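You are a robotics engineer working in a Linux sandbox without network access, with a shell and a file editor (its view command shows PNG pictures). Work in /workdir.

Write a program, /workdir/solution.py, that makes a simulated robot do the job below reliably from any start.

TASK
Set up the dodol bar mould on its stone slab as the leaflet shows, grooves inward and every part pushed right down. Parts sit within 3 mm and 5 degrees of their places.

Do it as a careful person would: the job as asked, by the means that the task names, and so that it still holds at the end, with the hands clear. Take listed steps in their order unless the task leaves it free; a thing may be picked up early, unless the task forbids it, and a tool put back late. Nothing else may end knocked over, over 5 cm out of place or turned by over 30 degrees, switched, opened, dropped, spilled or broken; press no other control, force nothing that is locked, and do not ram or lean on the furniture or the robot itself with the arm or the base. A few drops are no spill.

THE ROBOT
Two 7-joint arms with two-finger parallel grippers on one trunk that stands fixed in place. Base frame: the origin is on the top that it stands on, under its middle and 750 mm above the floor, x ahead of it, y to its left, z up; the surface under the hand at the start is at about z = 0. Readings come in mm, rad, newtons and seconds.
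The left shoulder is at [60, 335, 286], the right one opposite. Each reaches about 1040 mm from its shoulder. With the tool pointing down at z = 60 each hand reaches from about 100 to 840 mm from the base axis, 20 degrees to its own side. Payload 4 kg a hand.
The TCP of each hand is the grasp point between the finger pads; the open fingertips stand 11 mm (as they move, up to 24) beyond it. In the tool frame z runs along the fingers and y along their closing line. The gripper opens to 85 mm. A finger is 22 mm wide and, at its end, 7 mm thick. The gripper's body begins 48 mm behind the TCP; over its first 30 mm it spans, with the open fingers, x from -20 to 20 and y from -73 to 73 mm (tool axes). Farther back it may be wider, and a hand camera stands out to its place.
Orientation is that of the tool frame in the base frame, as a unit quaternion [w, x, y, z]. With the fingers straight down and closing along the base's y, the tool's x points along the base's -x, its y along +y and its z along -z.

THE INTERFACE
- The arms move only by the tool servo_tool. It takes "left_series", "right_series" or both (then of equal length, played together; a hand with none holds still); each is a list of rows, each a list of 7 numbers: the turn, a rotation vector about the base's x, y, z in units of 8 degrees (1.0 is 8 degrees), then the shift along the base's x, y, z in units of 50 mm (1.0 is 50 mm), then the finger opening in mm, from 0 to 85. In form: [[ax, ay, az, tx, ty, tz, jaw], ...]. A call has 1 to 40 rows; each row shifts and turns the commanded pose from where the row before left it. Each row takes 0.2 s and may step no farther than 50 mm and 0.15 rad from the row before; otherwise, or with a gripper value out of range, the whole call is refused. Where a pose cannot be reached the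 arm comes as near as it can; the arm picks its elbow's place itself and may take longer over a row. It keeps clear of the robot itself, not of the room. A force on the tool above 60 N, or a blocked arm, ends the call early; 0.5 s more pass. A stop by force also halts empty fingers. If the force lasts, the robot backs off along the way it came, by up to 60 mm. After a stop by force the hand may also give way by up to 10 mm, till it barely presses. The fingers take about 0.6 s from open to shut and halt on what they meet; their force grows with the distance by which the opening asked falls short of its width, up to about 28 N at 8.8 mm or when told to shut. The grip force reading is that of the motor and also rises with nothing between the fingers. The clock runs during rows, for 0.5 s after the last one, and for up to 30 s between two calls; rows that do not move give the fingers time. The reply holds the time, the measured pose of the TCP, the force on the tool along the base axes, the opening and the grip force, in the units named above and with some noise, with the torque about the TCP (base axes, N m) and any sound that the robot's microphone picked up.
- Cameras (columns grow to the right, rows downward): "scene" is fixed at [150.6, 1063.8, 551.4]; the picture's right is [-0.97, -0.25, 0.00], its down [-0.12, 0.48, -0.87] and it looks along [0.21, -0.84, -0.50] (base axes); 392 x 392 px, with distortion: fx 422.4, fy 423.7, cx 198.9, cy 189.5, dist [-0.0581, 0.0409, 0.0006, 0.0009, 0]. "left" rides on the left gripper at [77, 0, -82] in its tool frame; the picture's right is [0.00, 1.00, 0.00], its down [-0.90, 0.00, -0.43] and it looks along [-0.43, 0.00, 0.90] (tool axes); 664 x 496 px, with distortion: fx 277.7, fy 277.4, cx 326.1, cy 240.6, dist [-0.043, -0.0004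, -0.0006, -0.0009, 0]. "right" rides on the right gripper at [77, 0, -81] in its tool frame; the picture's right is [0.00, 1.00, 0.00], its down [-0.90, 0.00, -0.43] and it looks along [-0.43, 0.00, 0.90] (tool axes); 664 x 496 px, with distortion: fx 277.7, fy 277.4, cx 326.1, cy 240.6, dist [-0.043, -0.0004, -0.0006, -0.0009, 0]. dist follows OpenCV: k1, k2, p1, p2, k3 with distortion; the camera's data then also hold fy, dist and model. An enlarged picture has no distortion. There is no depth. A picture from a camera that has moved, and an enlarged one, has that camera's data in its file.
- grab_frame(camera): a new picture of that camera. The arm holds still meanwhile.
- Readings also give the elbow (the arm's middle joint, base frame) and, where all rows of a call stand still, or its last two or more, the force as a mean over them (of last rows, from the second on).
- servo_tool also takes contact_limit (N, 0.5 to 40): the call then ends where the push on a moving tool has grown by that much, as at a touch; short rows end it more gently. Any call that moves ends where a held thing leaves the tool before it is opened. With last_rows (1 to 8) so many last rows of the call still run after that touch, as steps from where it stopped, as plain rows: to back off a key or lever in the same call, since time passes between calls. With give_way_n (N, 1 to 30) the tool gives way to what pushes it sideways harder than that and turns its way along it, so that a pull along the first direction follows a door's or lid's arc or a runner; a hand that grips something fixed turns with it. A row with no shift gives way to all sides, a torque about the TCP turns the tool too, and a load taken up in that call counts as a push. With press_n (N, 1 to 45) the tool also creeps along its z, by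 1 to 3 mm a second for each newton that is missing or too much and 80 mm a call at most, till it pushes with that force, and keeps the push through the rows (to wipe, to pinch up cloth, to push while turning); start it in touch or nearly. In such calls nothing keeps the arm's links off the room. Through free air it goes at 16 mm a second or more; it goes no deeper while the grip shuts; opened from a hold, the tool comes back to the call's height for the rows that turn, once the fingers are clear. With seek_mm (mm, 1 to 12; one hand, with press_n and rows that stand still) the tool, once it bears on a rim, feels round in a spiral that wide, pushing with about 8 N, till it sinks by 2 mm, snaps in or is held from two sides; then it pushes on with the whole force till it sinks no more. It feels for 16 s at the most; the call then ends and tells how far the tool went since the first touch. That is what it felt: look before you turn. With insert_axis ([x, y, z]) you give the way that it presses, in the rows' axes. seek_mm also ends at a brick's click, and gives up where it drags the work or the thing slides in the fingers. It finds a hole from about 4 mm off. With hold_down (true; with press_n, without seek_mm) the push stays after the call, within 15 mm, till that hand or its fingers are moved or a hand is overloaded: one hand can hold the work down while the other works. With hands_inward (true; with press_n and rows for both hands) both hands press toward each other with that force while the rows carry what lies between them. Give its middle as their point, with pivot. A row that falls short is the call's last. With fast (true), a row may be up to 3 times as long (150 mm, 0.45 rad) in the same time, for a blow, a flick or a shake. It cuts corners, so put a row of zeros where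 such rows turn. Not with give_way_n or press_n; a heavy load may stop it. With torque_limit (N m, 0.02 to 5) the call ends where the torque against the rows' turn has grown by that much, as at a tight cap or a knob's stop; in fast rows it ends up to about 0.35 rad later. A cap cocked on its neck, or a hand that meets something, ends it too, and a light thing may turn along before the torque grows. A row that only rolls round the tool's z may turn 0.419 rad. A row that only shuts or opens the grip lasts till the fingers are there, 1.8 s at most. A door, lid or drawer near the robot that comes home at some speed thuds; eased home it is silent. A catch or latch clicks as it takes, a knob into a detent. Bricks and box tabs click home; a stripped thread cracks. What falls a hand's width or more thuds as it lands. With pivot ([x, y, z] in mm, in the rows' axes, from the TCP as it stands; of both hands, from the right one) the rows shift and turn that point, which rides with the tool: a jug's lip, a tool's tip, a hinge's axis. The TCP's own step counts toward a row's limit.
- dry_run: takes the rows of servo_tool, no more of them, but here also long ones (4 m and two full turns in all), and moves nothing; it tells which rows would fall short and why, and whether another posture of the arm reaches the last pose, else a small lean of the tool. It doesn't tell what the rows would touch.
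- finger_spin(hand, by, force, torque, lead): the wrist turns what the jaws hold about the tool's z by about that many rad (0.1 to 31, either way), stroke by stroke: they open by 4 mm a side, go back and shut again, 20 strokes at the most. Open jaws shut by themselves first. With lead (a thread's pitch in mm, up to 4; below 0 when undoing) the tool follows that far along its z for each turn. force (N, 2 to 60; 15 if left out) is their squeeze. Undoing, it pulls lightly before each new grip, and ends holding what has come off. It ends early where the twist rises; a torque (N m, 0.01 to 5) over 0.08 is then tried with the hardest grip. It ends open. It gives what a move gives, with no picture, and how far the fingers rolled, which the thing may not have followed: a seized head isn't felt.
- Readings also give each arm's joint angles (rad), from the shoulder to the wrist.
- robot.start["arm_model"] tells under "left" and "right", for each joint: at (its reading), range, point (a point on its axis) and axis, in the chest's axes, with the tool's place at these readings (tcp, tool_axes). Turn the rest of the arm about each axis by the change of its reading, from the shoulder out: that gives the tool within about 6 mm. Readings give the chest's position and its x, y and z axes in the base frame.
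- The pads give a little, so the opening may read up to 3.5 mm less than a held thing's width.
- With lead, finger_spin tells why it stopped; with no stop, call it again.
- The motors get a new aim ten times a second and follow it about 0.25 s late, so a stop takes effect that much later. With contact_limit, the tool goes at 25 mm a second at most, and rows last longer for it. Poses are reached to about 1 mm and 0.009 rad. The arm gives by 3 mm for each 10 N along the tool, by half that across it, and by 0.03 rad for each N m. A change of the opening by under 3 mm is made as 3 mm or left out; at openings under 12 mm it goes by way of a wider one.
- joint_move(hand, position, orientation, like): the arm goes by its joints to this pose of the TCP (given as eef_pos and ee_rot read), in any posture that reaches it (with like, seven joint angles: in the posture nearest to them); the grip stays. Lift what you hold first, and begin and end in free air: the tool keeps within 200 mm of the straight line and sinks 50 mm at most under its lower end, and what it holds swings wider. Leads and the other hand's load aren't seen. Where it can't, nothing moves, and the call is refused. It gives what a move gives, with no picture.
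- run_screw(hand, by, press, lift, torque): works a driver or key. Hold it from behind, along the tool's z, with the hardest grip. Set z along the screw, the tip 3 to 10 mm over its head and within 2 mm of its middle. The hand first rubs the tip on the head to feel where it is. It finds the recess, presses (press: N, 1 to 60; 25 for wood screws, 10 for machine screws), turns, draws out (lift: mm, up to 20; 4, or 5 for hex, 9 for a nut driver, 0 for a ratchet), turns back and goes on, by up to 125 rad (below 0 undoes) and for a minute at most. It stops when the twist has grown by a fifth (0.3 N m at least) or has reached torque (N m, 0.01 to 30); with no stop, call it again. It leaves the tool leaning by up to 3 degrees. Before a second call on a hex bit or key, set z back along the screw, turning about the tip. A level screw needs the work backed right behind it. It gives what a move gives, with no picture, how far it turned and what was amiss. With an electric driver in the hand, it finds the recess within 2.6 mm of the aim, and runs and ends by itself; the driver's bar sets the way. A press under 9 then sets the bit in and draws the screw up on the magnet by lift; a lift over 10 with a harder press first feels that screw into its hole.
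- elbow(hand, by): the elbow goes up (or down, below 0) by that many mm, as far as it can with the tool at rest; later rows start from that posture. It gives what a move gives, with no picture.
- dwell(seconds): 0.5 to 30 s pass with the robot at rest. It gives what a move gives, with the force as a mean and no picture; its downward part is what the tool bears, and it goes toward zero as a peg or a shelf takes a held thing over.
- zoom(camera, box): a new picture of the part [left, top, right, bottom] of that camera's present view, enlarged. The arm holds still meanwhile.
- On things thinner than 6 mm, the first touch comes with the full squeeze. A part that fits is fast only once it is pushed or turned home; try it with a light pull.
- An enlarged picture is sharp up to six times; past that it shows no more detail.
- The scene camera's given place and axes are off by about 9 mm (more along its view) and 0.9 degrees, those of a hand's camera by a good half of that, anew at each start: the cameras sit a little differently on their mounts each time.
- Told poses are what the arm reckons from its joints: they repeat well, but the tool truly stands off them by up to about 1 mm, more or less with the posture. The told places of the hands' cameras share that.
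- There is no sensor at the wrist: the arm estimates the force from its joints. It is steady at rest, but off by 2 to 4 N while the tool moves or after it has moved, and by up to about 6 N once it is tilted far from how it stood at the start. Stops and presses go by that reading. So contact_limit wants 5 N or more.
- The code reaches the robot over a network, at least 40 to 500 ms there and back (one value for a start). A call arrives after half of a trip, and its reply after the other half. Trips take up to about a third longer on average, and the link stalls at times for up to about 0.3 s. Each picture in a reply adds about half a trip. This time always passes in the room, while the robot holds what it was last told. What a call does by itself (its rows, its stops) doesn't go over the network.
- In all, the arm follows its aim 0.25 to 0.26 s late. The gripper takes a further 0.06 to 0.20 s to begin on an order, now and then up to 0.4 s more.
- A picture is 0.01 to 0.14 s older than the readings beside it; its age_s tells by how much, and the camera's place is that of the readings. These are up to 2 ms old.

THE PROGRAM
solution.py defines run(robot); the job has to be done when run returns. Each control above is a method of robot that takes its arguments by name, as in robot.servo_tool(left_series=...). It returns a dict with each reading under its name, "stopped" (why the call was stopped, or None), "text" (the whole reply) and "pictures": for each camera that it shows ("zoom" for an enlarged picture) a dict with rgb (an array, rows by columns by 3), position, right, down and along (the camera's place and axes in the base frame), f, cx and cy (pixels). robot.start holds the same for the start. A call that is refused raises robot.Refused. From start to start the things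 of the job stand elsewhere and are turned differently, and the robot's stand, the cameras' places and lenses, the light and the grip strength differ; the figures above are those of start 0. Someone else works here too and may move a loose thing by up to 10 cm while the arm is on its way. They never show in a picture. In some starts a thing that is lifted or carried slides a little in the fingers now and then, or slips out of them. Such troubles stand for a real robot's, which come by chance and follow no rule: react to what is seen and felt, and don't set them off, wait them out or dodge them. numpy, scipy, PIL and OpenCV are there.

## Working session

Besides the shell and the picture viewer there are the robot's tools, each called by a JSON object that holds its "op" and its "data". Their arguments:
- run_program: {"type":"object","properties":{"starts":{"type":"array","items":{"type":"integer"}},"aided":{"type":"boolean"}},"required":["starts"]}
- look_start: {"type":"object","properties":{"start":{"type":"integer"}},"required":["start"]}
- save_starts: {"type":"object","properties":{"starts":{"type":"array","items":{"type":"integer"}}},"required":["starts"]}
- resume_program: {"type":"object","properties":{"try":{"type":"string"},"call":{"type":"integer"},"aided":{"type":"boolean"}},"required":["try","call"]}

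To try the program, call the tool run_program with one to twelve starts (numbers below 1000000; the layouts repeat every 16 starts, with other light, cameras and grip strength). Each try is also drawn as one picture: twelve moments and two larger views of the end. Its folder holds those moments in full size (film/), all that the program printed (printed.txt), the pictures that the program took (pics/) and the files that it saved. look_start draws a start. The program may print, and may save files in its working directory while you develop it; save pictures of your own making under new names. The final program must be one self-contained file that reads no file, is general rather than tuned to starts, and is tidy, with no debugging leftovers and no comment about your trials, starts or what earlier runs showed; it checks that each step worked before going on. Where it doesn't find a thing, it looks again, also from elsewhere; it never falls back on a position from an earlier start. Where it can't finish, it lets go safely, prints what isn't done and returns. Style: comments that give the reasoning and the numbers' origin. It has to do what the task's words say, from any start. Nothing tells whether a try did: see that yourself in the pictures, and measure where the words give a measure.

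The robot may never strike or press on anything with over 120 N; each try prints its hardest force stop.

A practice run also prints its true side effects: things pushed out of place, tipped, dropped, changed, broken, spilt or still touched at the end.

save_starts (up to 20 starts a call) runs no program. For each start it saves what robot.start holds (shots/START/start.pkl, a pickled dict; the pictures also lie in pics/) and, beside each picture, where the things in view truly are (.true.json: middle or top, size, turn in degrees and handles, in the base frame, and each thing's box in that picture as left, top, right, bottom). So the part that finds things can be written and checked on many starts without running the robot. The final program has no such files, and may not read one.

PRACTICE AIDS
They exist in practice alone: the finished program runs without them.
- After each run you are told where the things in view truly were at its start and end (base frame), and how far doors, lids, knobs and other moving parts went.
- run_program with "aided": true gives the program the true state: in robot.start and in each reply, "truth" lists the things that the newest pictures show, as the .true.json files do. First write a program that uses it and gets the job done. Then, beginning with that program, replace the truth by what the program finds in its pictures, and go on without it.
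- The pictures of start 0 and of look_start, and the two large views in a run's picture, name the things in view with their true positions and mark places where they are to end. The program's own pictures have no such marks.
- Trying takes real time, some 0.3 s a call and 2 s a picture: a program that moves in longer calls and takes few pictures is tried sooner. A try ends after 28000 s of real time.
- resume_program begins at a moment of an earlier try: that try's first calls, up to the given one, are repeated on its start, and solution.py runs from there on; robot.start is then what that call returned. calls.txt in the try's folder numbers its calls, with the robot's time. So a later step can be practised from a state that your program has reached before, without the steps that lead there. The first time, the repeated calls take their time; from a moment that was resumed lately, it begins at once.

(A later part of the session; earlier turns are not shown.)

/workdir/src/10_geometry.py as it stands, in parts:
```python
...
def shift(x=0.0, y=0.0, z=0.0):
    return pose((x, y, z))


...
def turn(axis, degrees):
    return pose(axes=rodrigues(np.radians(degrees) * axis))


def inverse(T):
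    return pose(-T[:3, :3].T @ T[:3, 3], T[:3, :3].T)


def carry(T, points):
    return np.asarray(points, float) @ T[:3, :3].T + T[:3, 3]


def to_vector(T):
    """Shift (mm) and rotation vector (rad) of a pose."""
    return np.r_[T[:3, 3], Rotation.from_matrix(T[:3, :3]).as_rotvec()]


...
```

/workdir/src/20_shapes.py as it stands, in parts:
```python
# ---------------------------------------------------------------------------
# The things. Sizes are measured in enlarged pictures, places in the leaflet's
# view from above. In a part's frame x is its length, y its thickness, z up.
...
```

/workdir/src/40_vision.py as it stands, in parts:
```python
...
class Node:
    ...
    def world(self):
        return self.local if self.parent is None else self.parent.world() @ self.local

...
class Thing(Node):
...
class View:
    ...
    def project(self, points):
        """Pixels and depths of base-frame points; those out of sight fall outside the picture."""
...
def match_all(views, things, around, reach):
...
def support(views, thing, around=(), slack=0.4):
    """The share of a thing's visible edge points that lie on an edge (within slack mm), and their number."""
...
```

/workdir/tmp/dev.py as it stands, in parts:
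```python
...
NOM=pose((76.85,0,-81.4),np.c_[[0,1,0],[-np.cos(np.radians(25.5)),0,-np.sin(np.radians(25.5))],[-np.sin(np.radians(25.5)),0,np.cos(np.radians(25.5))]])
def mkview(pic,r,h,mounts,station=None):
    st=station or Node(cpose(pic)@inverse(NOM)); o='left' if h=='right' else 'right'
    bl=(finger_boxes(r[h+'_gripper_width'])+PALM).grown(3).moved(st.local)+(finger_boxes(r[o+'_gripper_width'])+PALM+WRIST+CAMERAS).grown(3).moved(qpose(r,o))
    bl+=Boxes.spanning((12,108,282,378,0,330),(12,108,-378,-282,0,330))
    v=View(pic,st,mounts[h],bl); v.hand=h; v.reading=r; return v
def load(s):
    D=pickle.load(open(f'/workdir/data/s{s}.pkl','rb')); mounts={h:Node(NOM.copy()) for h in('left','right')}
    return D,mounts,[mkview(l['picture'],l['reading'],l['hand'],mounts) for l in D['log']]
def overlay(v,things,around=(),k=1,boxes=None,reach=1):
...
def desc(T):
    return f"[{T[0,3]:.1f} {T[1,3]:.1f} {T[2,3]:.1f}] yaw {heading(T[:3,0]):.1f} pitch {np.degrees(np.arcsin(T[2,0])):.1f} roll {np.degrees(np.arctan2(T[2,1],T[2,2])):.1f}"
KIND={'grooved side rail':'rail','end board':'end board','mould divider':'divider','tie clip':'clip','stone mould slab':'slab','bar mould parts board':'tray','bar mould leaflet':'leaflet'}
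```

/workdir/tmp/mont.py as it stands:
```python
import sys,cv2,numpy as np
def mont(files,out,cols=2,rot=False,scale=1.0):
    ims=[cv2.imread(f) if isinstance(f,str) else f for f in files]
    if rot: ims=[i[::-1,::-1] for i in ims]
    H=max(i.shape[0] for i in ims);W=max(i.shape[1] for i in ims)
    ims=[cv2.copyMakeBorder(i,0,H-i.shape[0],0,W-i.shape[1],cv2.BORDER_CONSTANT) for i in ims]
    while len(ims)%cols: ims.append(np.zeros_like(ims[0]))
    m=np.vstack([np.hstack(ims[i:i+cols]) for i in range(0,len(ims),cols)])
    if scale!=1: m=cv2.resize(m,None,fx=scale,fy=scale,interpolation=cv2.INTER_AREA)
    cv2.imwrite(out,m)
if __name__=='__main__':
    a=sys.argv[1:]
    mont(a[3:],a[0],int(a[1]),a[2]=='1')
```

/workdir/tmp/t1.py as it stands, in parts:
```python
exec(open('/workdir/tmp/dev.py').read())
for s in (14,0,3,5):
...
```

View /workdir/tmp/a.png

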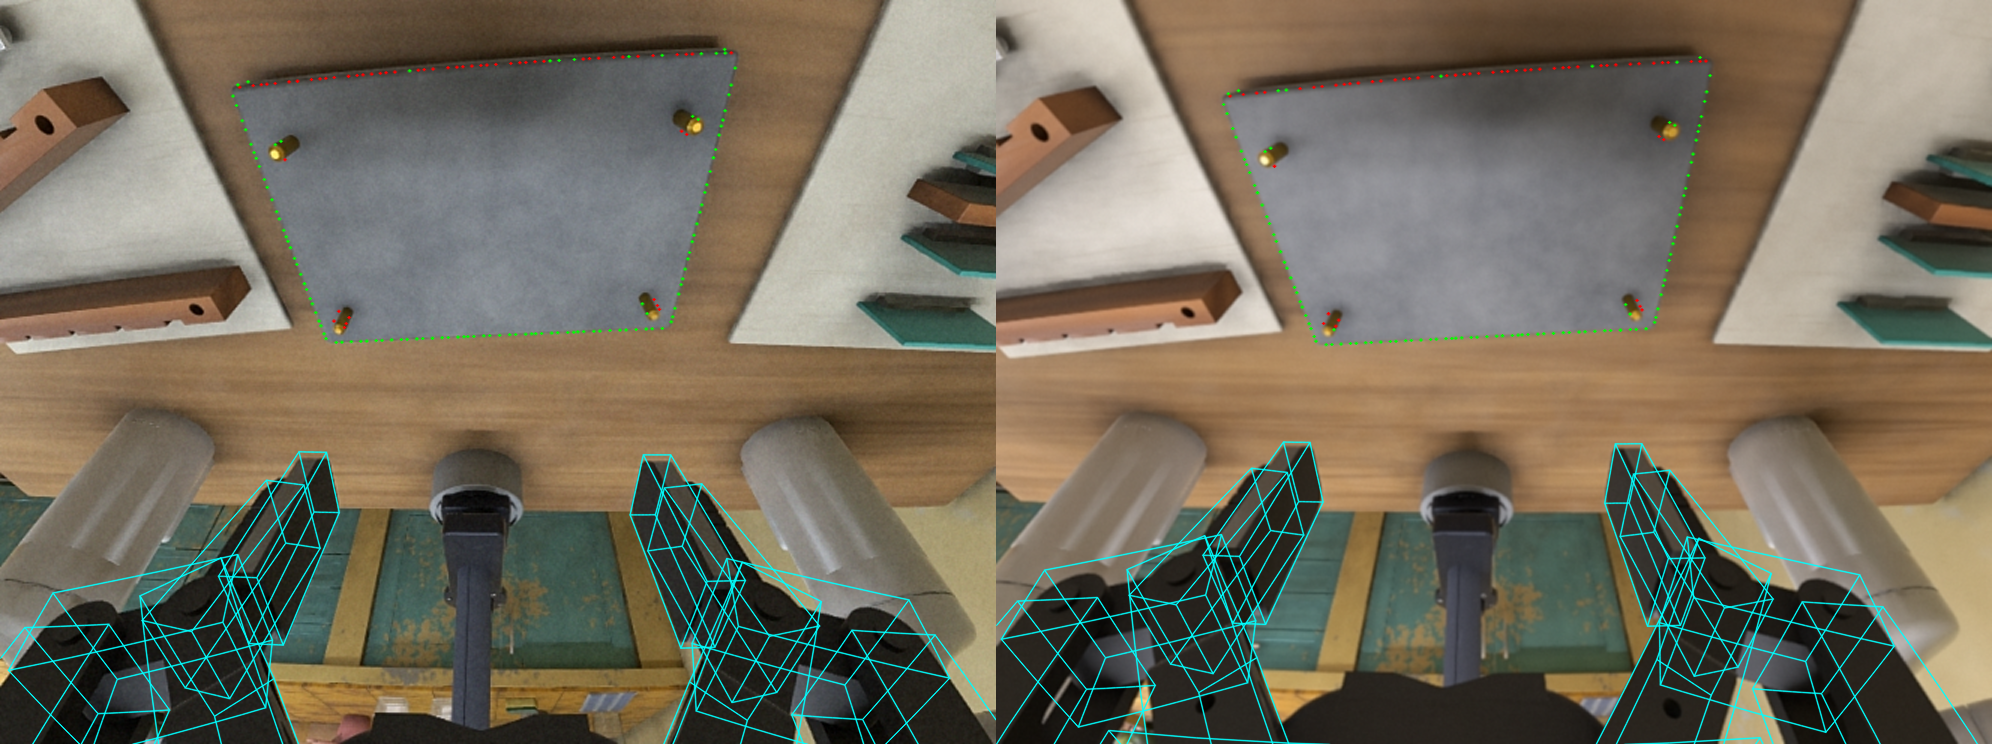

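```bash
cd /workdir && cat >> tmp/dev.py <<'EOF'
def edge_offsets(V,thing,around=(),reach=2,minn=8):
    sh=thing.shape; T=thing.world(); from scipy.spatial import cKDTree
    key=np.round(np.c_[sh.tangents,sh.normals.reshape(-1,6),sh.points-(sh.points*sh.tangents).sum(1)[:,None]*sh.tangents],1)
    gid=np.r_[0,np.cumsum(np.abs(np.diff(key,axis=0)).max(1)>.05)]
    tree=cKDTree(sh.points); rows={}
    for m in match_all(V,[thing],around,reach):
        P=carry(T,m.points); g=np.stack([((m.view.project(P+.01*T[:3,k])[0]-m.pixels)*m.normal).sum(1)/.01 for k in range(3)],1)
        for j,gg,o,t,d,c in zip(gid[tree.query(m.points)[1]],g,m.offset,m.trust,m.doubt,m.crease):
            if t>.5: rows.setdefault(j,[]).append([*gg/d,o/d,c])
    for j,r in sorted(rows.items()):
        r=np.array(r)
        if len(r)<minn: continue
        w=np.ones(len(r))
        for _ in range(6):
            A=r[:,:3]; H=A.T@(w[:,None]*A)+np.eye(3)*2; x=np.linalg.solve(H,A.T@(w*r[:,3])); w=1/(1+(r[:,3]-A@x)**2)
        p=sh.points[gid==j]
        print('  ',p[0],p[-1],len(r),'off',x,'sd',np.sqrt(np.diag(np.linalg.inv(H))*4).round(1),'crease %.1f'%r[:,4].mean())
EOF
cat > tmp/t2.py <<'EOF'
exec(open('/workdir/tmp/dev.py').read())
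D,M,V=load(14)
L=pickle.load(open('runs/004_start14/log.pkl','rb'))
W=[];prev=None
for tag,h,r,rep in L:
    pic=list(rep['pictures'].values())[0]
    W.append(mkview(pic,r,h,M,W[-1].station if 'zoom' in rep['pictures'] else None))
T=[Thing(KIND[t['name']],shift(*t['centre'][:2],{'slab':25,'tray':8}.get(KIND[t['name']],t['centre'][2]))@turn(Z,t['yaw']+(90 if KIND[t['name']]=='tray' else 0))) for t in D['truth'] if KIND[t['name']]!='leaflet']
slab=[t for t in T if t.kind=='slab'][0]
U=V+W[:17]
free={slab:(2,2,.5,.1,.1,1),**{m:(5,5,5,1,1,1) for m in M.values()}}
fit(U,[slab],free,(10,6,3),T)
for t in T:
    if t.kind=='rail':
        a=support(U,t,T,1)[0]; t.local=t.local@turn(Z,180)
        if support(U,t,T,1)[0]<a: t.local=t.local@turn(Z,180)
free.update({t:(2,2,1,.3,.3,1) for t in T})
free.update({v.station:(.5,.5,.5,.05,.05,.05) for v in U})
fit(U,T,free,(3,2,1,1))
for h,m in M.items(): print(h,m.local[:3,3]-NOM[:3,3],np.degrees(to_vector(m.local@inverse(NOM))[3:]))
for t in T: print(t.kind,desc(t.world()),'%.2f'%support(U,t,T)[0])
print('slab'); edge_offsets(U,slab,T,3)
for k,n in (('rail',0),('clip',0),('end board',0),('divider',0)):
    t=[t for t in T if t.kind==k][n]; print(k,desc(t.world())); edge_offsets(U,t,T,1.5,12)
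mont([overlay(W[i],T) for i in (8,12,10,16)],'tmp/a.png',2,True)
pickle.dump(dict(M={h:m.local for h,m in M.items()},T=[(t.kind,t.local) for t in T]),open('tmp/s14.pkl','wb'))
EOF
python3 tmp/t2.py
```

```text
left [4.77 1.19 1.7 ] [ 0.21 -0.27 -0.44]
right [ 3.19  6.11 -3.9 ] [-0.08  0.36 -0.44]
slab [304.0 -10.2 26.3] yaw 94.0 pitch 0.1 roll -0.1 0.93
rail [243.7 287.5 28.8] yaw 96.6 pitch 0.0 roll 0.1 0.97
rail [327.4 312.4 28.7] yaw -65.9 pitch 0.1 roll -0.1 0.97
end board [329.4 -332.4 28.8] yaw -92.4 pitch -0.0 roll 0.0 0.92
end board [472.3 -350.8 28.4] yaw -91.4 pitch -0.1 roll -0.0 0.90
divider [241.7 -345.5 34.6] yaw -91.3 pitch 0.1 roll 0.0 0.87
divider [296.7 -346.8 33.7] yaw -91.6 pitch 0.0 roll -0.1 0.88
divider [351.9 -347.9 34.5] yaw -91.3 pitch 0.0 roll -0.1 0.92
clip [403.4 306.0 26.5] yaw -83.5 pitch 0.4 roll 1.0 0.85
clip [467.6 313.4 26.9] yaw -83.1 pitch -0.2 roll -0.2 0.88
tray [348.0 299.6 7.5] yaw 6.5 pitch 0.0 roll 0.0 1.00
tray [351.8 -347.5 7.5] yaw -1.3 pitch 0.0 roll -0.2 1.00
slab
   [-125.75  -83.     -2.  ] [125.75 -83.    -2.  ] 761 off [0.   0.14 0.1 ] sd [1.4 0.  0. ] crease 0.3
   [-125.75   83.     -2.  ] [125.75  83.    -2.  ] 553 off [ 0.   -0.2   0.27] sd [1.4 0.1 0.2] crease 0.0
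   [-128.    -80.75   -2.  ] [-128.     80.75   -2.  ] 340 off [ 0.1  -0.    0.24] sd [0.1 1.4 0.2] crease 0.2
   [128.   -80.75  -2.  ] [128.    80.75  -2.  ] 534 off [ 0.04  0.   -0.07] sd [0.  1.4 0.1] crease 0.3
   [128.   -83.   -20.75] [128.   -83.    -4.25] 25 off [-0.7  -0.09  0.  ] sd [0.4 0.2 1.4] crease 0.3
   [128.    83.   -20.75] [128.    83.    -4.25] 9 off [-0.4   0.06 -0.  ] sd [0.6 0.3 1.4] crease 0.0
   [-106.    -55.      2.25] [-106.    -55.     21.75] 60 off [ 0.66 -1.52 -0.  ] sd [0.2 0.2 1.4] crease 0.0
   [-106.     55.      2.25] [-106.     55.     21.75] 64 off [ 1.14  0.78 -0.  ] sd [0.2 0.1 1.4] crease 0.0
   [106.   -55.     2.25] [106.   -55.    21.75] 128 off [-0.83 -1.14  0.  ] sd [0.  0.1 1.4] crease 0.0
   [106.    55.     2.25] [106.    55.    21.75] 70 off [-0.71  0.83 -0.  ] sd [0.2 0.1 1.4] crease 0.0
rail [243.7 287.5 28.8] yaw 96.6 pitch 0.0 roll 0.1
   [-117.75  -10.     21.  ] [117.75 -10.    21.  ] 580 off [ 0.   -0.02 -0.04] sd [1.4 0.  0.1] crease 0.5
   [-117.75  -10.    -21.  ] [117.75 -10.   -21.  ] 229 off [ 0.    0.65 -1.27] sd [1.4 0.2 0.5] crease 0.0
   [-120.    -10.    -18.75] [-120.    -10.     18.75] 58 off [-0.28  0.28 -0.  ] sd [0.2 0.2 1.4] crease 0.2
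   [120.   -10.   -18.75] [120.   -10.    18.75] 14 off [0.04 0.12 0.  ] sd [0.4 0.5 1.4] crease 0.0
   [117.75  10.    21.  ] [90.75 10.   21.  ] 32 off [ 0.    0.17 -0.4 ] sd [1.4 0.2 0.6] crease 0.0
   [ 88.5   10.   -18.75] [88.5  10.   18.75] 17 off [ 0.07  0.13 -0.  ] sd [1.2 0.6 1.4] crease 0.2
   [73.26 10.   21.  ] [43.74 10.   21.  ] 60 off [-0.    0.04 -0.23] sd [1.4 0.1 0.5] crease 0.0
   [ 41.5   10.   -18.75] [41.5  10.   18.75] 14 off [ 0.14 -0.16 -0.  ] sd [1.  0.2 1.4] crease 0.3
   [34.26 10.   21.  ] [ 4.74 10.   21.  ] 79 off [-0.    0.01 -0.28] sd [1.4 0.  0.4] crease 0.0
   [  2.5   10.   -18.75] [ 2.5  10.   18.75] 16 off [0.49 0.07 0.  ] sd [0.5 0.7 1.4] crease 0.4
   [-4.74 10.   21.  ] [-34.26  10.    21.  ] 92 off [-0.    0.01 -0.33] sd [1.4 0.  0.4] crease 0.1
   [-36.5   10.   -18.75] [-36.5   10.    18.75] 24 off [ 0.12 -0.14  0.  ] sd [1.  0.2 1.4] crease 0.2
   [-43.74  10.    21.  ] [-73.26  10.    21.  ] 90 off [-0.    0.01 -0.29] sd [1.4 0.  0.4] crease 0.0
   [-75.5   10.   -18.75] [-75.5   10.    18.75] 25 off [-0.09 -0.17  0.  ] sd [0.7 0.4 1.4] crease 0.3
   [-77.71   5.    21.  ] [-86.29   5.    21.  ] 25 off [-0.    0.13 -0.04] sd [1.4 0.1 0.7] crease 0.2
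   [-88.5   7.5  21. ] [-88.5   7.5  21. ] 12 off [ 0.13 -0.   -0.47] sd [0.1 1.4 0.4] crease 0.2
   [-90.75  10.    21.  ] [-117.75   10.     21.  ] 77 off [-0.    0.02 -0.13] sd [1.4 0.  0.4] crease 0.1
   [-120.      7.73   21.  ] [-120.     -7.73   21.  ] 62 off [-0.08 -0.    0.04] sd [0.  1.4 0.1] crease 0.5
   [-120.      7.73  -21.  ] [-120.     -7.73  -21.  ] 12 off [0.23 0.   0.09] sd [0.7 1.4 0.8] crease 0.0
   [-120.     10.    -18.75] [-120.     10.     18.75] 42 off [ 0.2  -0.05 -0.  ] sd [0.2 0.1 1.4] crease 0.3
   [-104.9     4.36   21.  ] [-104.9     4.36   21.  ] 15 off [-0.15 -0.6  -0.21] sd [1.4 0.4 1.2] crease 0.8
   [-109.05   -3.31   21.  ] [-109.05   -3.31   21.  ] 17 off [0.03 0.04 0.29] sd [1.1 1.  1.1] crease 0.2
   [-102.45   -2.76   21.  ] [-102.45   -2.76   21.  ] 14 off [ 0.87 -0.68  0.02] sd [0.9 1.1 0.9] crease 0.4
clip [403.4 306.0 26.5] yaw -83.5 pitch 0.4 roll 1.0
   [-63.25  -7.5   -4.5 ] [63.25 -7.5  -4.5 ] 218 off [ 0.    0.39 -0.56] sd [1.4 0.5 0.6] crease 0.0
   [-63.25  -7.5   -1.5 ] [63.25 -7.5  -1.5 ] 397 off [ 0.    0.07 -0.11] sd [1.4 0.  0.1] crease 0.6
   [-63.25   7.5   -4.5 ] [63.25  7.5  -4.5 ] 70 off [ 0.   -1.13  0.39] sd [1.4 0.2 1.2] crease 0.0
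   [-63.25   7.5   -1.5 ] [63.25  7.5  -1.5 ] 300 off [ 0.   -0.64 -0.2 ] sd [1.4 0.1 0.1] crease 0.2
   [-65.5   -5.25  -1.5 ] [-65.5    5.25  -1.5 ] 43 off [ 0.37 -0.    0.77] sd [0.2 1.4 0.5] crease 0.1
   [65.5  -5.25 -4.5 ] [65.5   5.25 -4.5 ] 23 off [-0.63 -0.    0.4 ] sd [0.5 1.4 1.1] crease 0.0
   [65.5  -5.25 -1.5 ] [65.5   5.25 -1.5 ] 40 off [-0.29  0.    0.03] sd [0.3 1.4 0.6] crease 0.4
   [-17.25  -3.5   14.5 ] [17.25 -3.5  14.5 ] 87 off [-0.   -0.15 -0.01] sd [1.4 0.  0.6] crease 0.4
   [-17.25   3.5   14.5 ] [17.25  3.5  14.5 ] 131 off [-0.   -0.32 -0.12] sd [1.4 0.  0.1] crease 0.2
   [-19.5   -1.33  14.5 ] [-19.5    1.33  14.5 ] 24 off [ 0.01  0.   -0.07] sd [0.1 1.4 0.4] crease 0.1
   [19.5  -1.33 14.5 ] [19.5   1.33 14.5 ] 19 off [-0.09  0.    0.26] sd [0.2 1.4 0.8] crease 0.4
   [19.5  -3.5   3.71] [19.5  -3.5  12.29] 26 off [-0.14 -0.25  0.  ] sd [0.2 0.8 1.4] crease 0.4
end board [329.4 -332.4 28.8] yaw -92.4 pitch -0.0 roll 0.0
   [-46.45  -5.2  -20.2 ] [ 46.45  -5.2  -20.2 ] 49 off [ 0.    0.2  -0.04] sd [1.4 0.6 1.4] crease 0.0
   [-46.45  -5.2   20.2 ] [46.45 -5.2  20.2 ] 114 off [ 0.   -0.09  0.01] sd [1.4 0.3 0.9] crease 0.4
   [-46.45   5.2  -20.2 ] [ 46.45   5.2  -20.2 ] 26 off [0.   0.23 0.04] sd [1.4 0.6 1.4] crease 0.0
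   [-46.45   5.2   20.2 ] [46.45  5.2  20.2 ] 122 off [-0.   0.  -0.4] sd [1.4 0.1 0.5] crease 0.5
   [-48.7   -2.96  20.2 ] [-48.7    2.96  20.2 ] 14 off [-0.09  0.    0.05] sd [0.4 1.4 0.4] crease 0.8
   [-48.7   -5.2  -17.95] [-48.7   -5.2   17.95] 31 off [ 0.79 -0.05  0.  ] sd [1.  0.4 1.4] crease 0.5
   [-48.7    5.2  -17.95] [-48.7    5.2   17.95] 35 off [0.38 0.09 0.  ] sd [0.6 0.3 1.4] crease 0.4
   [ 48.7   -5.2  -17.95] [48.7  -5.2  17.95] 16 off [-0.31 -0.05 -0.  ] sd [1.1 0.9 1.4] crease 0.1
   [ 48.7    5.2  -17.95] [48.7   5.2  17.95] 13 off [-0.1  -0.03  0.  ] sd [0.8 0.8 1.4] crease 0.1
divider [241.7 -345.5 34.6] yaw -91.3 pitch 0.1 roll 0.0
   [-46.45  -1.2   25.2 ] [46.45 -1.2  25.2 ] 115 off [-0.    0.   -0.86] sd [1.4 0.6 1. ] crease 0.0
   [-46.45   1.2  -25.2 ] [ 46.45   1.2  -25.2 ] 68 off [-0.   -0.21 -0.14] sd [1.4 0.5 0.9] crease 0.0
   [-46.45   1.2   25.2 ] [46.45  1.2  25.2 ] 114 off [ 0.   -0.41  1.9 ] sd [1.4 0.7 1.1] crease 1.0
   [-48.7   -1.2  -22.96] [-48.7   -1.2   22.96] 41 off [0.79 0.11 0.  ] sd [0.7 0.7 1.4] crease 0.0
   [-48.7    1.2  -22.96] [-48.7    1.2   22.96] 43 off [-0.07 -0.47 -0.  ] sd [0.4 0.5 1.4] crease 0.8
   [ 48.7    1.2  -22.96] [48.7   1.2  22.96] 36 off [-0.17  0.13  0.  ] sd [0.4 0.3 1.4] crease 0.1
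```

View /workdir/tmp/a.png

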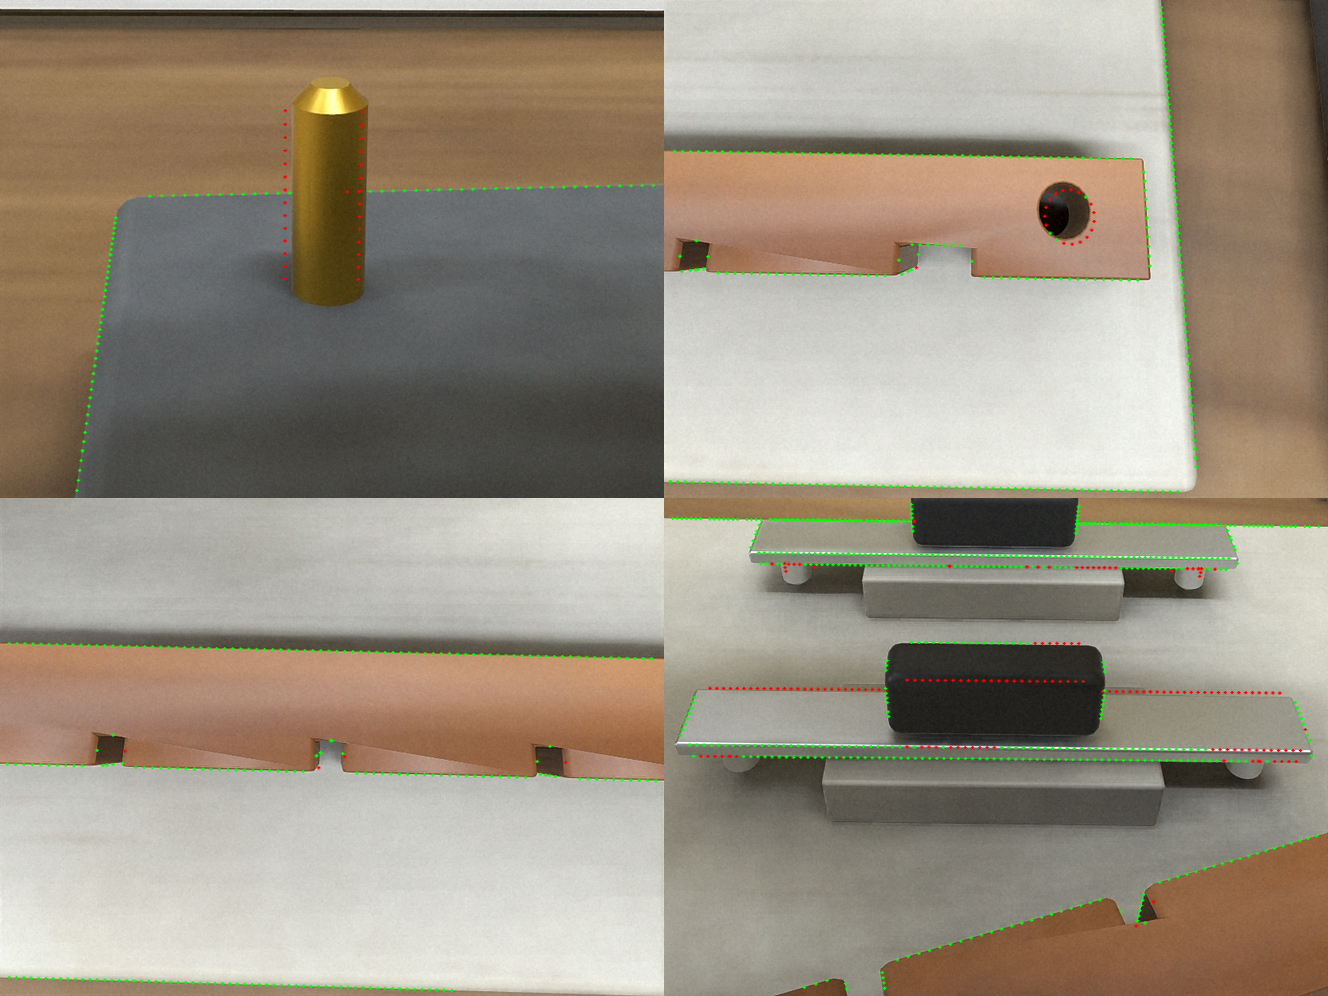

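```bash
cd /workdir && ls && cat src/10_geometry.py src/20_shapes.py
```

```text
data
pics
runs
shots
solution.py
src
start0
tmp
import itertools

import cv2
import numpy as np
from scipy.spatial.transform import Rotation

# ---------------------------------------------------------------------------
# Geometry. Poses are 4 x 4 matrices in mm; angles that are named are degrees.
# ---------------------------------------------------------------------------
X, Y, Z = np.eye(3)


def pose(place=(0, 0, 0), axes=None):
    T = np.eye(4)
    T[:3, 3] = place
    if axes is not None:
        T[:3, :3] = axes
    return T


def shift(x=0.0, y=0.0, z=0.0):
    return pose((x, y, z))


def rodrigues(vector):
    return cv2.Rodrigues(np.asarray(vector, float))[0]


def turn(axis, degrees):
    return pose(axes=rodrigues(np.radians(degrees) * axis))


def inverse(T):
    return pose(-T[:3, :3].T @ T[:3, 3], T[:3, :3].T)


def carry(T, points):
    return np.asarray(points, float) @ T[:3, :3].T + T[:3, 3]


def to_vector(T):
    """Shift (mm) and rotation vector (rad) of a pose."""
    return np.r_[T[:3, 3], Rotation.from_matrix(T[:3, :3]).as_rotvec()]


def from_vector(v):
    return pose(v[:3], rodrigues(v[3:]))


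def apart(A, B):
    """Distance (mm) and angle (degrees) between two poses."""
    v = to_vector(inverse(A) @ B)
    return np.linalg.norm(v[:3]), np.degrees(np.linalg.norm(v[3:]))


def unit(v):
    return v / np.maximum(np.linalg.norm(v, axis=-1, keepdims=True), 1e-9)


def heading(v):
    return np.degrees(np.arctan2(v[1], v[0]))


def raised(T, height):
    return shift(z=height) @ T


class Boxes:
    """A set of oriented boxes; all sight and collision tests use these."""

    def __init__(self, centres=(), halves=(), axes=None):
        self.centres = np.reshape(centres, (-1, 3)).astype(float)
        self.halves = np.reshape(halves, (-1, 3)).astype(float)
        self.axes = np.tile(np.eye(3), (len(self.centres), 1, 1)) if axes is None else np.reshape(axes, (-1, 3, 3))

    @staticmethod
    def spanning(*spans):
        """Axis-aligned boxes, each given as (x0, x1, y0, y1, z0, z1)."""
        s = np.reshape(spans, (-1, 3, 2)).astype(float)
        return Boxes(s.mean(2), np.abs(s[..., 1] - s[..., 0]) / 2)

    @staticmethod
    def bar(a, b, half_x, half_y):
        """A box from point a to point b, with one side as near to x as can be."""
        a, b = np.asarray(a, float), np.asarray(b, float)
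        z = unit(b - a)
        y = unit(np.cross(z, X if abs(z[0]) < 0.99 else Z))
        return Boxes((a + b) / 2, (half_x, half_y, np.linalg.norm(b - a) / 2), np.c_[np.cross(y, z), y, z])

    @staticmethod
    def join(sets):
        sets = [Boxes(), *sets]
        return Boxes(*(np.concatenate([getattr(s, k) for s in sets]) for k in ("centres", "halves", "axes")))

    def __add__(self, other):
        return Boxes.join([self, other])

    def moved(self, T):
        return Boxes(carry(T, self.centres), self.halves, T[:3, :3] @ self.axes)

    def grown(self, margin):
        return Boxes(self.centres, np.maximum(self.halves + margin, 0.05), self.axes)

    def corners(self):
        signs = np.array(list(itertools.product((-1, 1), repeat=3)))
        return self.centres[:, None] + (signs * self.halves[:, None]) @ self.axes.transpose(0, 2, 1)

    def hides(self, points, eye):
        """For each point, whether a box lies between it and the eye."""
        start = ((eye - self.centres)[:, None] @ self.axes)
        ray = (points - eye) @ self.axes
        ray[np.abs(ray) < 1e-9] = 1e-9
        middle, reach = -start / ray, self.halves[:, None] / np.abs(ray)
        enter, leave = (middle - reach).max(2), (middle + reach).min(2)
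        return ((enter < leave) & (enter < 1) & (enter > 0)).any(0)

    def gap(self, other, limit=60.0):
        """Clearance to another set, by separating axes; below 0 they overlap."""
        d = other.centres[None] - self.centres[:, None]
        spheres = np.linalg.norm(self.halves, axis=1)[:, None] + np.linalg.norm(other.halves, axis=1)
        i, j = np.nonzero(np.linalg.norm(d, axis=2) - spheres < limit)
        if len(i) == 0:
            return limit
        A, B = self.axes[i].transpose(0, 2, 1), other.axes[j].transpose(0, 2, 1)
        tests = np.concatenate([A, B, unit(np.cross(A[:, :, None], B[:, None])).reshape(-1, 9, 3)], 1)
        room = (np.abs(tests @ d[i, j][..., None]) - np.abs(tests @ self.axes[i]) @ self.halves[i][..., None]
                - np.abs(tests @ other.axes[j]) @ other.halves[j][..., None])[..., 0]
        room[np.linalg.norm(tests, axis=2) < 0.5] = -np.inf
        return min(limit, room.max(1).min())


# ---------------------------------------------------------------------------
# The things. Sizes are measured in enlarged pictures, places in the leaflet's
# view from above. In a part's frame x is its length, y its thickness, z up.
# ---------------------------------------------------------------------------
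SLAB_TOP = 25.0        # above the table
PIN_X, PIN_Y = 106.0, 55.0
PIN_LENGTH = 26.0
RAIL_HEIGHT = 42.0
END_X = 82.0           # wide grooves, 13 mm for a board of 12
DIVIDER_X = 39.0       # narrow grooves, 5 mm for a divider of 4
PEG_LENGTH = 12.0
TRAY_TOP = 8.0         # the white boards that the parts come on


class Shape:
    """Solid boxes, and points along the edges that show in a picture."""

    SPACING = 1.5

    def __init__(self):
        self.solid, self.core, self.rows = Boxes(), Boxes(), []

    def edge(self, a, b, normals, widths, radius=0.0, side=0):
        """A straight edge between two faces; a and b lie on the axis of its rounding."""
        a, b = np.array(a, float), np.array(b, float)
        length = np.linalg.norm(b - a)
        margin = min(1.5, length / 3)  # corners pull the edge search off
        count = max(1, round((length - 2 * margin) / self.SPACING))
        for s in margin + (np.arange(count) + 0.5) * (length - 2 * margin) / count:
            self.rows.append([*(a + (b - a) * s / length), *unit(b - a), *normals[0], *normals[1], *widths, radius, side])

    def block(self, span, radius=0.0):
        """The solid of a box. Its core is a little smaller, so as not to hide its own edges."""
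        self.solid += Boxes.spanning(span)
        self.core += Boxes.spanning(span).grown(-0.3 - 0.3 * radius)

    def box(self, span, radius, bottom=True):
        self.block(span, radius)
        middle, half = self.solid.centres[-1], self.solid.halves[-1]
        for k, i, j in ((0, 1, 2), (1, 0, 2), (2, 0, 1)):
            for si, sj in itertools.product((-1, 1), repeat=2):
                if j == 2 and sj < 0 and not bottom:
                    continue
                ni, nj, along = si * np.eye(3)[i], sj * np.eye(3)[j], np.eye(3)[k] * (half[k] - radius)
                at = middle + (ni + nj) * (half - radius)
                self.edge(at - along, at + along, (ni, nj), (2 * half[j], 2 * half[i]), radius)
        return self

    def rim(self, centre, radius, face, width, inward):
        """The circle where a flat face meets the wall of a hole or a peg."""
        for angle in np.linspace(0, 2 * np.pi, round(2 * np.pi * radius / self.SPACING), endpoint=False):
            out = np.array([np.cos(angle), np.sin(angle), 0])
            self.rows.append([*(centre + radius * out), *np.cross(Z, out), *face, *(-out if inward else out),
                              width, width, 0, 0])

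    def peg(self, x, y, foot, tip, radius):
        """An upright pin with a 2 mm chamfer at its tip."""
        way = np.sign(tip - foot)
        self.solid += Boxes.spanning((x - radius, x + radius, y - radius, y + radius, foot, tip))
        self.core += Boxes(self.solid.centres[-1], self.solid.halves[-1] * [0.55, 0.55, 0.9])
        for side in (-1, 1):
            self.edge((x, y, foot), (x, y, tip - 2 * way), (0 * Z, 0 * Z), (0, 0), radius, side)

    def finish(self):
        rows = np.array(self.rows)
        self.points, self.tangents = rows[:, 0:3], rows[:, 3:6]
        self.normals = rows[:, 6:12].reshape(-1, 2, 3)
        self.widths, self.radii, self.sides = rows[:, 12:14], rows[:, 14], rows[:, 15]
        self.ranks = np.arange(len(rows)) * 0.618034 % 1  # any cut of these ranks thins the points evenly
        self.half = np.abs(self.solid.corners()).max((0, 1))
        return self


def rail_shape():
    """240 x 20 x 42 mm, with grooves 5 mm deep on its +y side and a 9 mm hole through each end."""
    shape, h = Shape(), RAIL_HEIGHT / 2
    grooves = [(END_X, 6.5), (DIVIDER_X, 2.5), (0, 2.5), (-DIVIDER_X, 2.5), (-END_X, 6.5)]
    cuts = [120, *(x + s * w for x, w in grooves for s in (1, -1)), -120]
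    shape.block((-120, 120, -10, 5, -h, h))
    outline = [(-120, -10), (120, -10)]
    for a, b in zip(cuts[::2], cuts[1::2]):
        shape.block((b, a, 3, 10, -h, h))
        outline += [(a, 5), (a, 10), (b, 10), (b, 5)]
    outline = np.array([(x, y, 0.0) for x, y in outline[:2] + outline[3:-1]])
    sides = np.roll(outline, -1, 0) - outline
    lengths, normals = np.linalg.norm(sides, axis=1), np.cross(unit(sides), Z)
    for i, (a, side) in enumerate(zip(outline, sides)):
        for up in (Z, -Z):
            shape.edge(a + h * up, a + side + h * up, (up, normals[i]), (15, RAIL_HEIGHT))
        if np.cross(sides[i - 1], side)[2] > 0:  # the inner corners of a groove lie in the dark
            shape.edge(a - h * Z, a + h * Z, (normals[i - 1], normals[i]), (lengths[i - 1], lengths[i]))
    for x, up in itertools.product((-PIN_X, PIN_X), (Z, -Z)):
        shape.rim(x * X + h * up, 4.5, up, 6, inward=True)
    return shape.finish()


def clip_shape():
    """A steel strip with two pegs below and a black grip on top; the origin is mid-height."""
    shape = Shape().box((-66, 66, -8, 8, -5, -1), 0.5).box((-22, 22, -6, 6, -1, 17), 2.5, bottom=False)
    for x in (-PIN_Y, PIN_Y):
        shape.peg(x, 0, -5, -5 - PEG_LENGTH, 4)
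    return shape.finish()


def slab_shape():
    """The origin is the middle of the top face."""
    shape = Shape().box((-130, 130, -85, 85, -SLAB_TOP, 0), 2, bottom=False)
    for x, y in itertools.product((-PIN_X, PIN_X), (-PIN_Y, PIN_Y)):
        shape.peg(x, y, 0, PIN_LENGTH, 4)
    return shape.finish()


def tray_shape(rests=()):
    """A parts board; the origin is the middle of its top face."""
    shape = Shape().box((-155, 155, -135, 135, -TRAY_TOP, 0), 2, bottom=False)
    for x, half_x, half_y, height in rests:
        shape.box((x - half_x, x + half_x, -half_y, half_y, 0, height), 0.5, bottom=False)
    return shape.finish()


SHAPES = {
    "rail": rail_shape(),
    "end board": Shape().box((-49.5, 49.5, -6, 6, -21, 21), 0.8).finish(),
    "divider": Shape().box((-49.5, 49.5, -2, 2, -26, 26), 0.8).finish(),
    "clip": clip_shape(),
    "slab": slab_shape(),
    "tray": tray_shape(),
}


def fingertip(opening):
    """How far the tips stand beyond the TCP. They swing on links of 57 mm: 11 mm open, 24 mm nearly shut."""
    return 24 - 57.15 * (1 - np.sqrt(1 - (opening / 114.3 - 0.094) ** 2))


def finger_boxes(opening):
    """Fingers and their linkage in the tool frame."""
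    tip, h = fingertip(opening), opening / 2
    swing = np.radians(40.6) - np.arcsin(opening / 114.3 - 0.094) - 0.12
    crank = np.array([30.6 + 31.7 * np.cos(swing), -83.5 + 31.7 * np.sin(swing)])
    knuckle, elbow = (h + 7.5, tip - 44.5), (h + 25.5, tip - 51)
    bars = [((h + 3.75, tip), (h + 3.75, tip - 38), 11, 3.75), ((h + 6, tip - 12), (h + 11, tip - 48), 11, 5),
            ((h + 2, tip - 42), (h + 31, tip - 52), 14, 7), ((13, -77.5), knuckle, 19.5, 6),
            (elbow, crank, 14, 7), ((30.6, -83.5), crank + [5, 0], 12, 8)]
    return Boxes.join(Boxes.bar((0, s * a[0], a[1]), (0, s * b[0], b[1]), wide, thick)
                      for a, b, wide, thick in bars for s in (-1, 1))


# Palm, gripper body, wrist, and the cameras that stand out from them (tool frame).
PALM = Boxes.spanning((-22, 22, -38, 38, -80, -62), (-34, 34, -42, 42, -145, -78))
WRIST = Boxes.spanning((-46, 46, -46, 46, -350, -145))
CAMERAS = Boxes.spanning((30, 100, -22, 22, -125, -72), (-65, -30, -22, 22, -115, -70))
```

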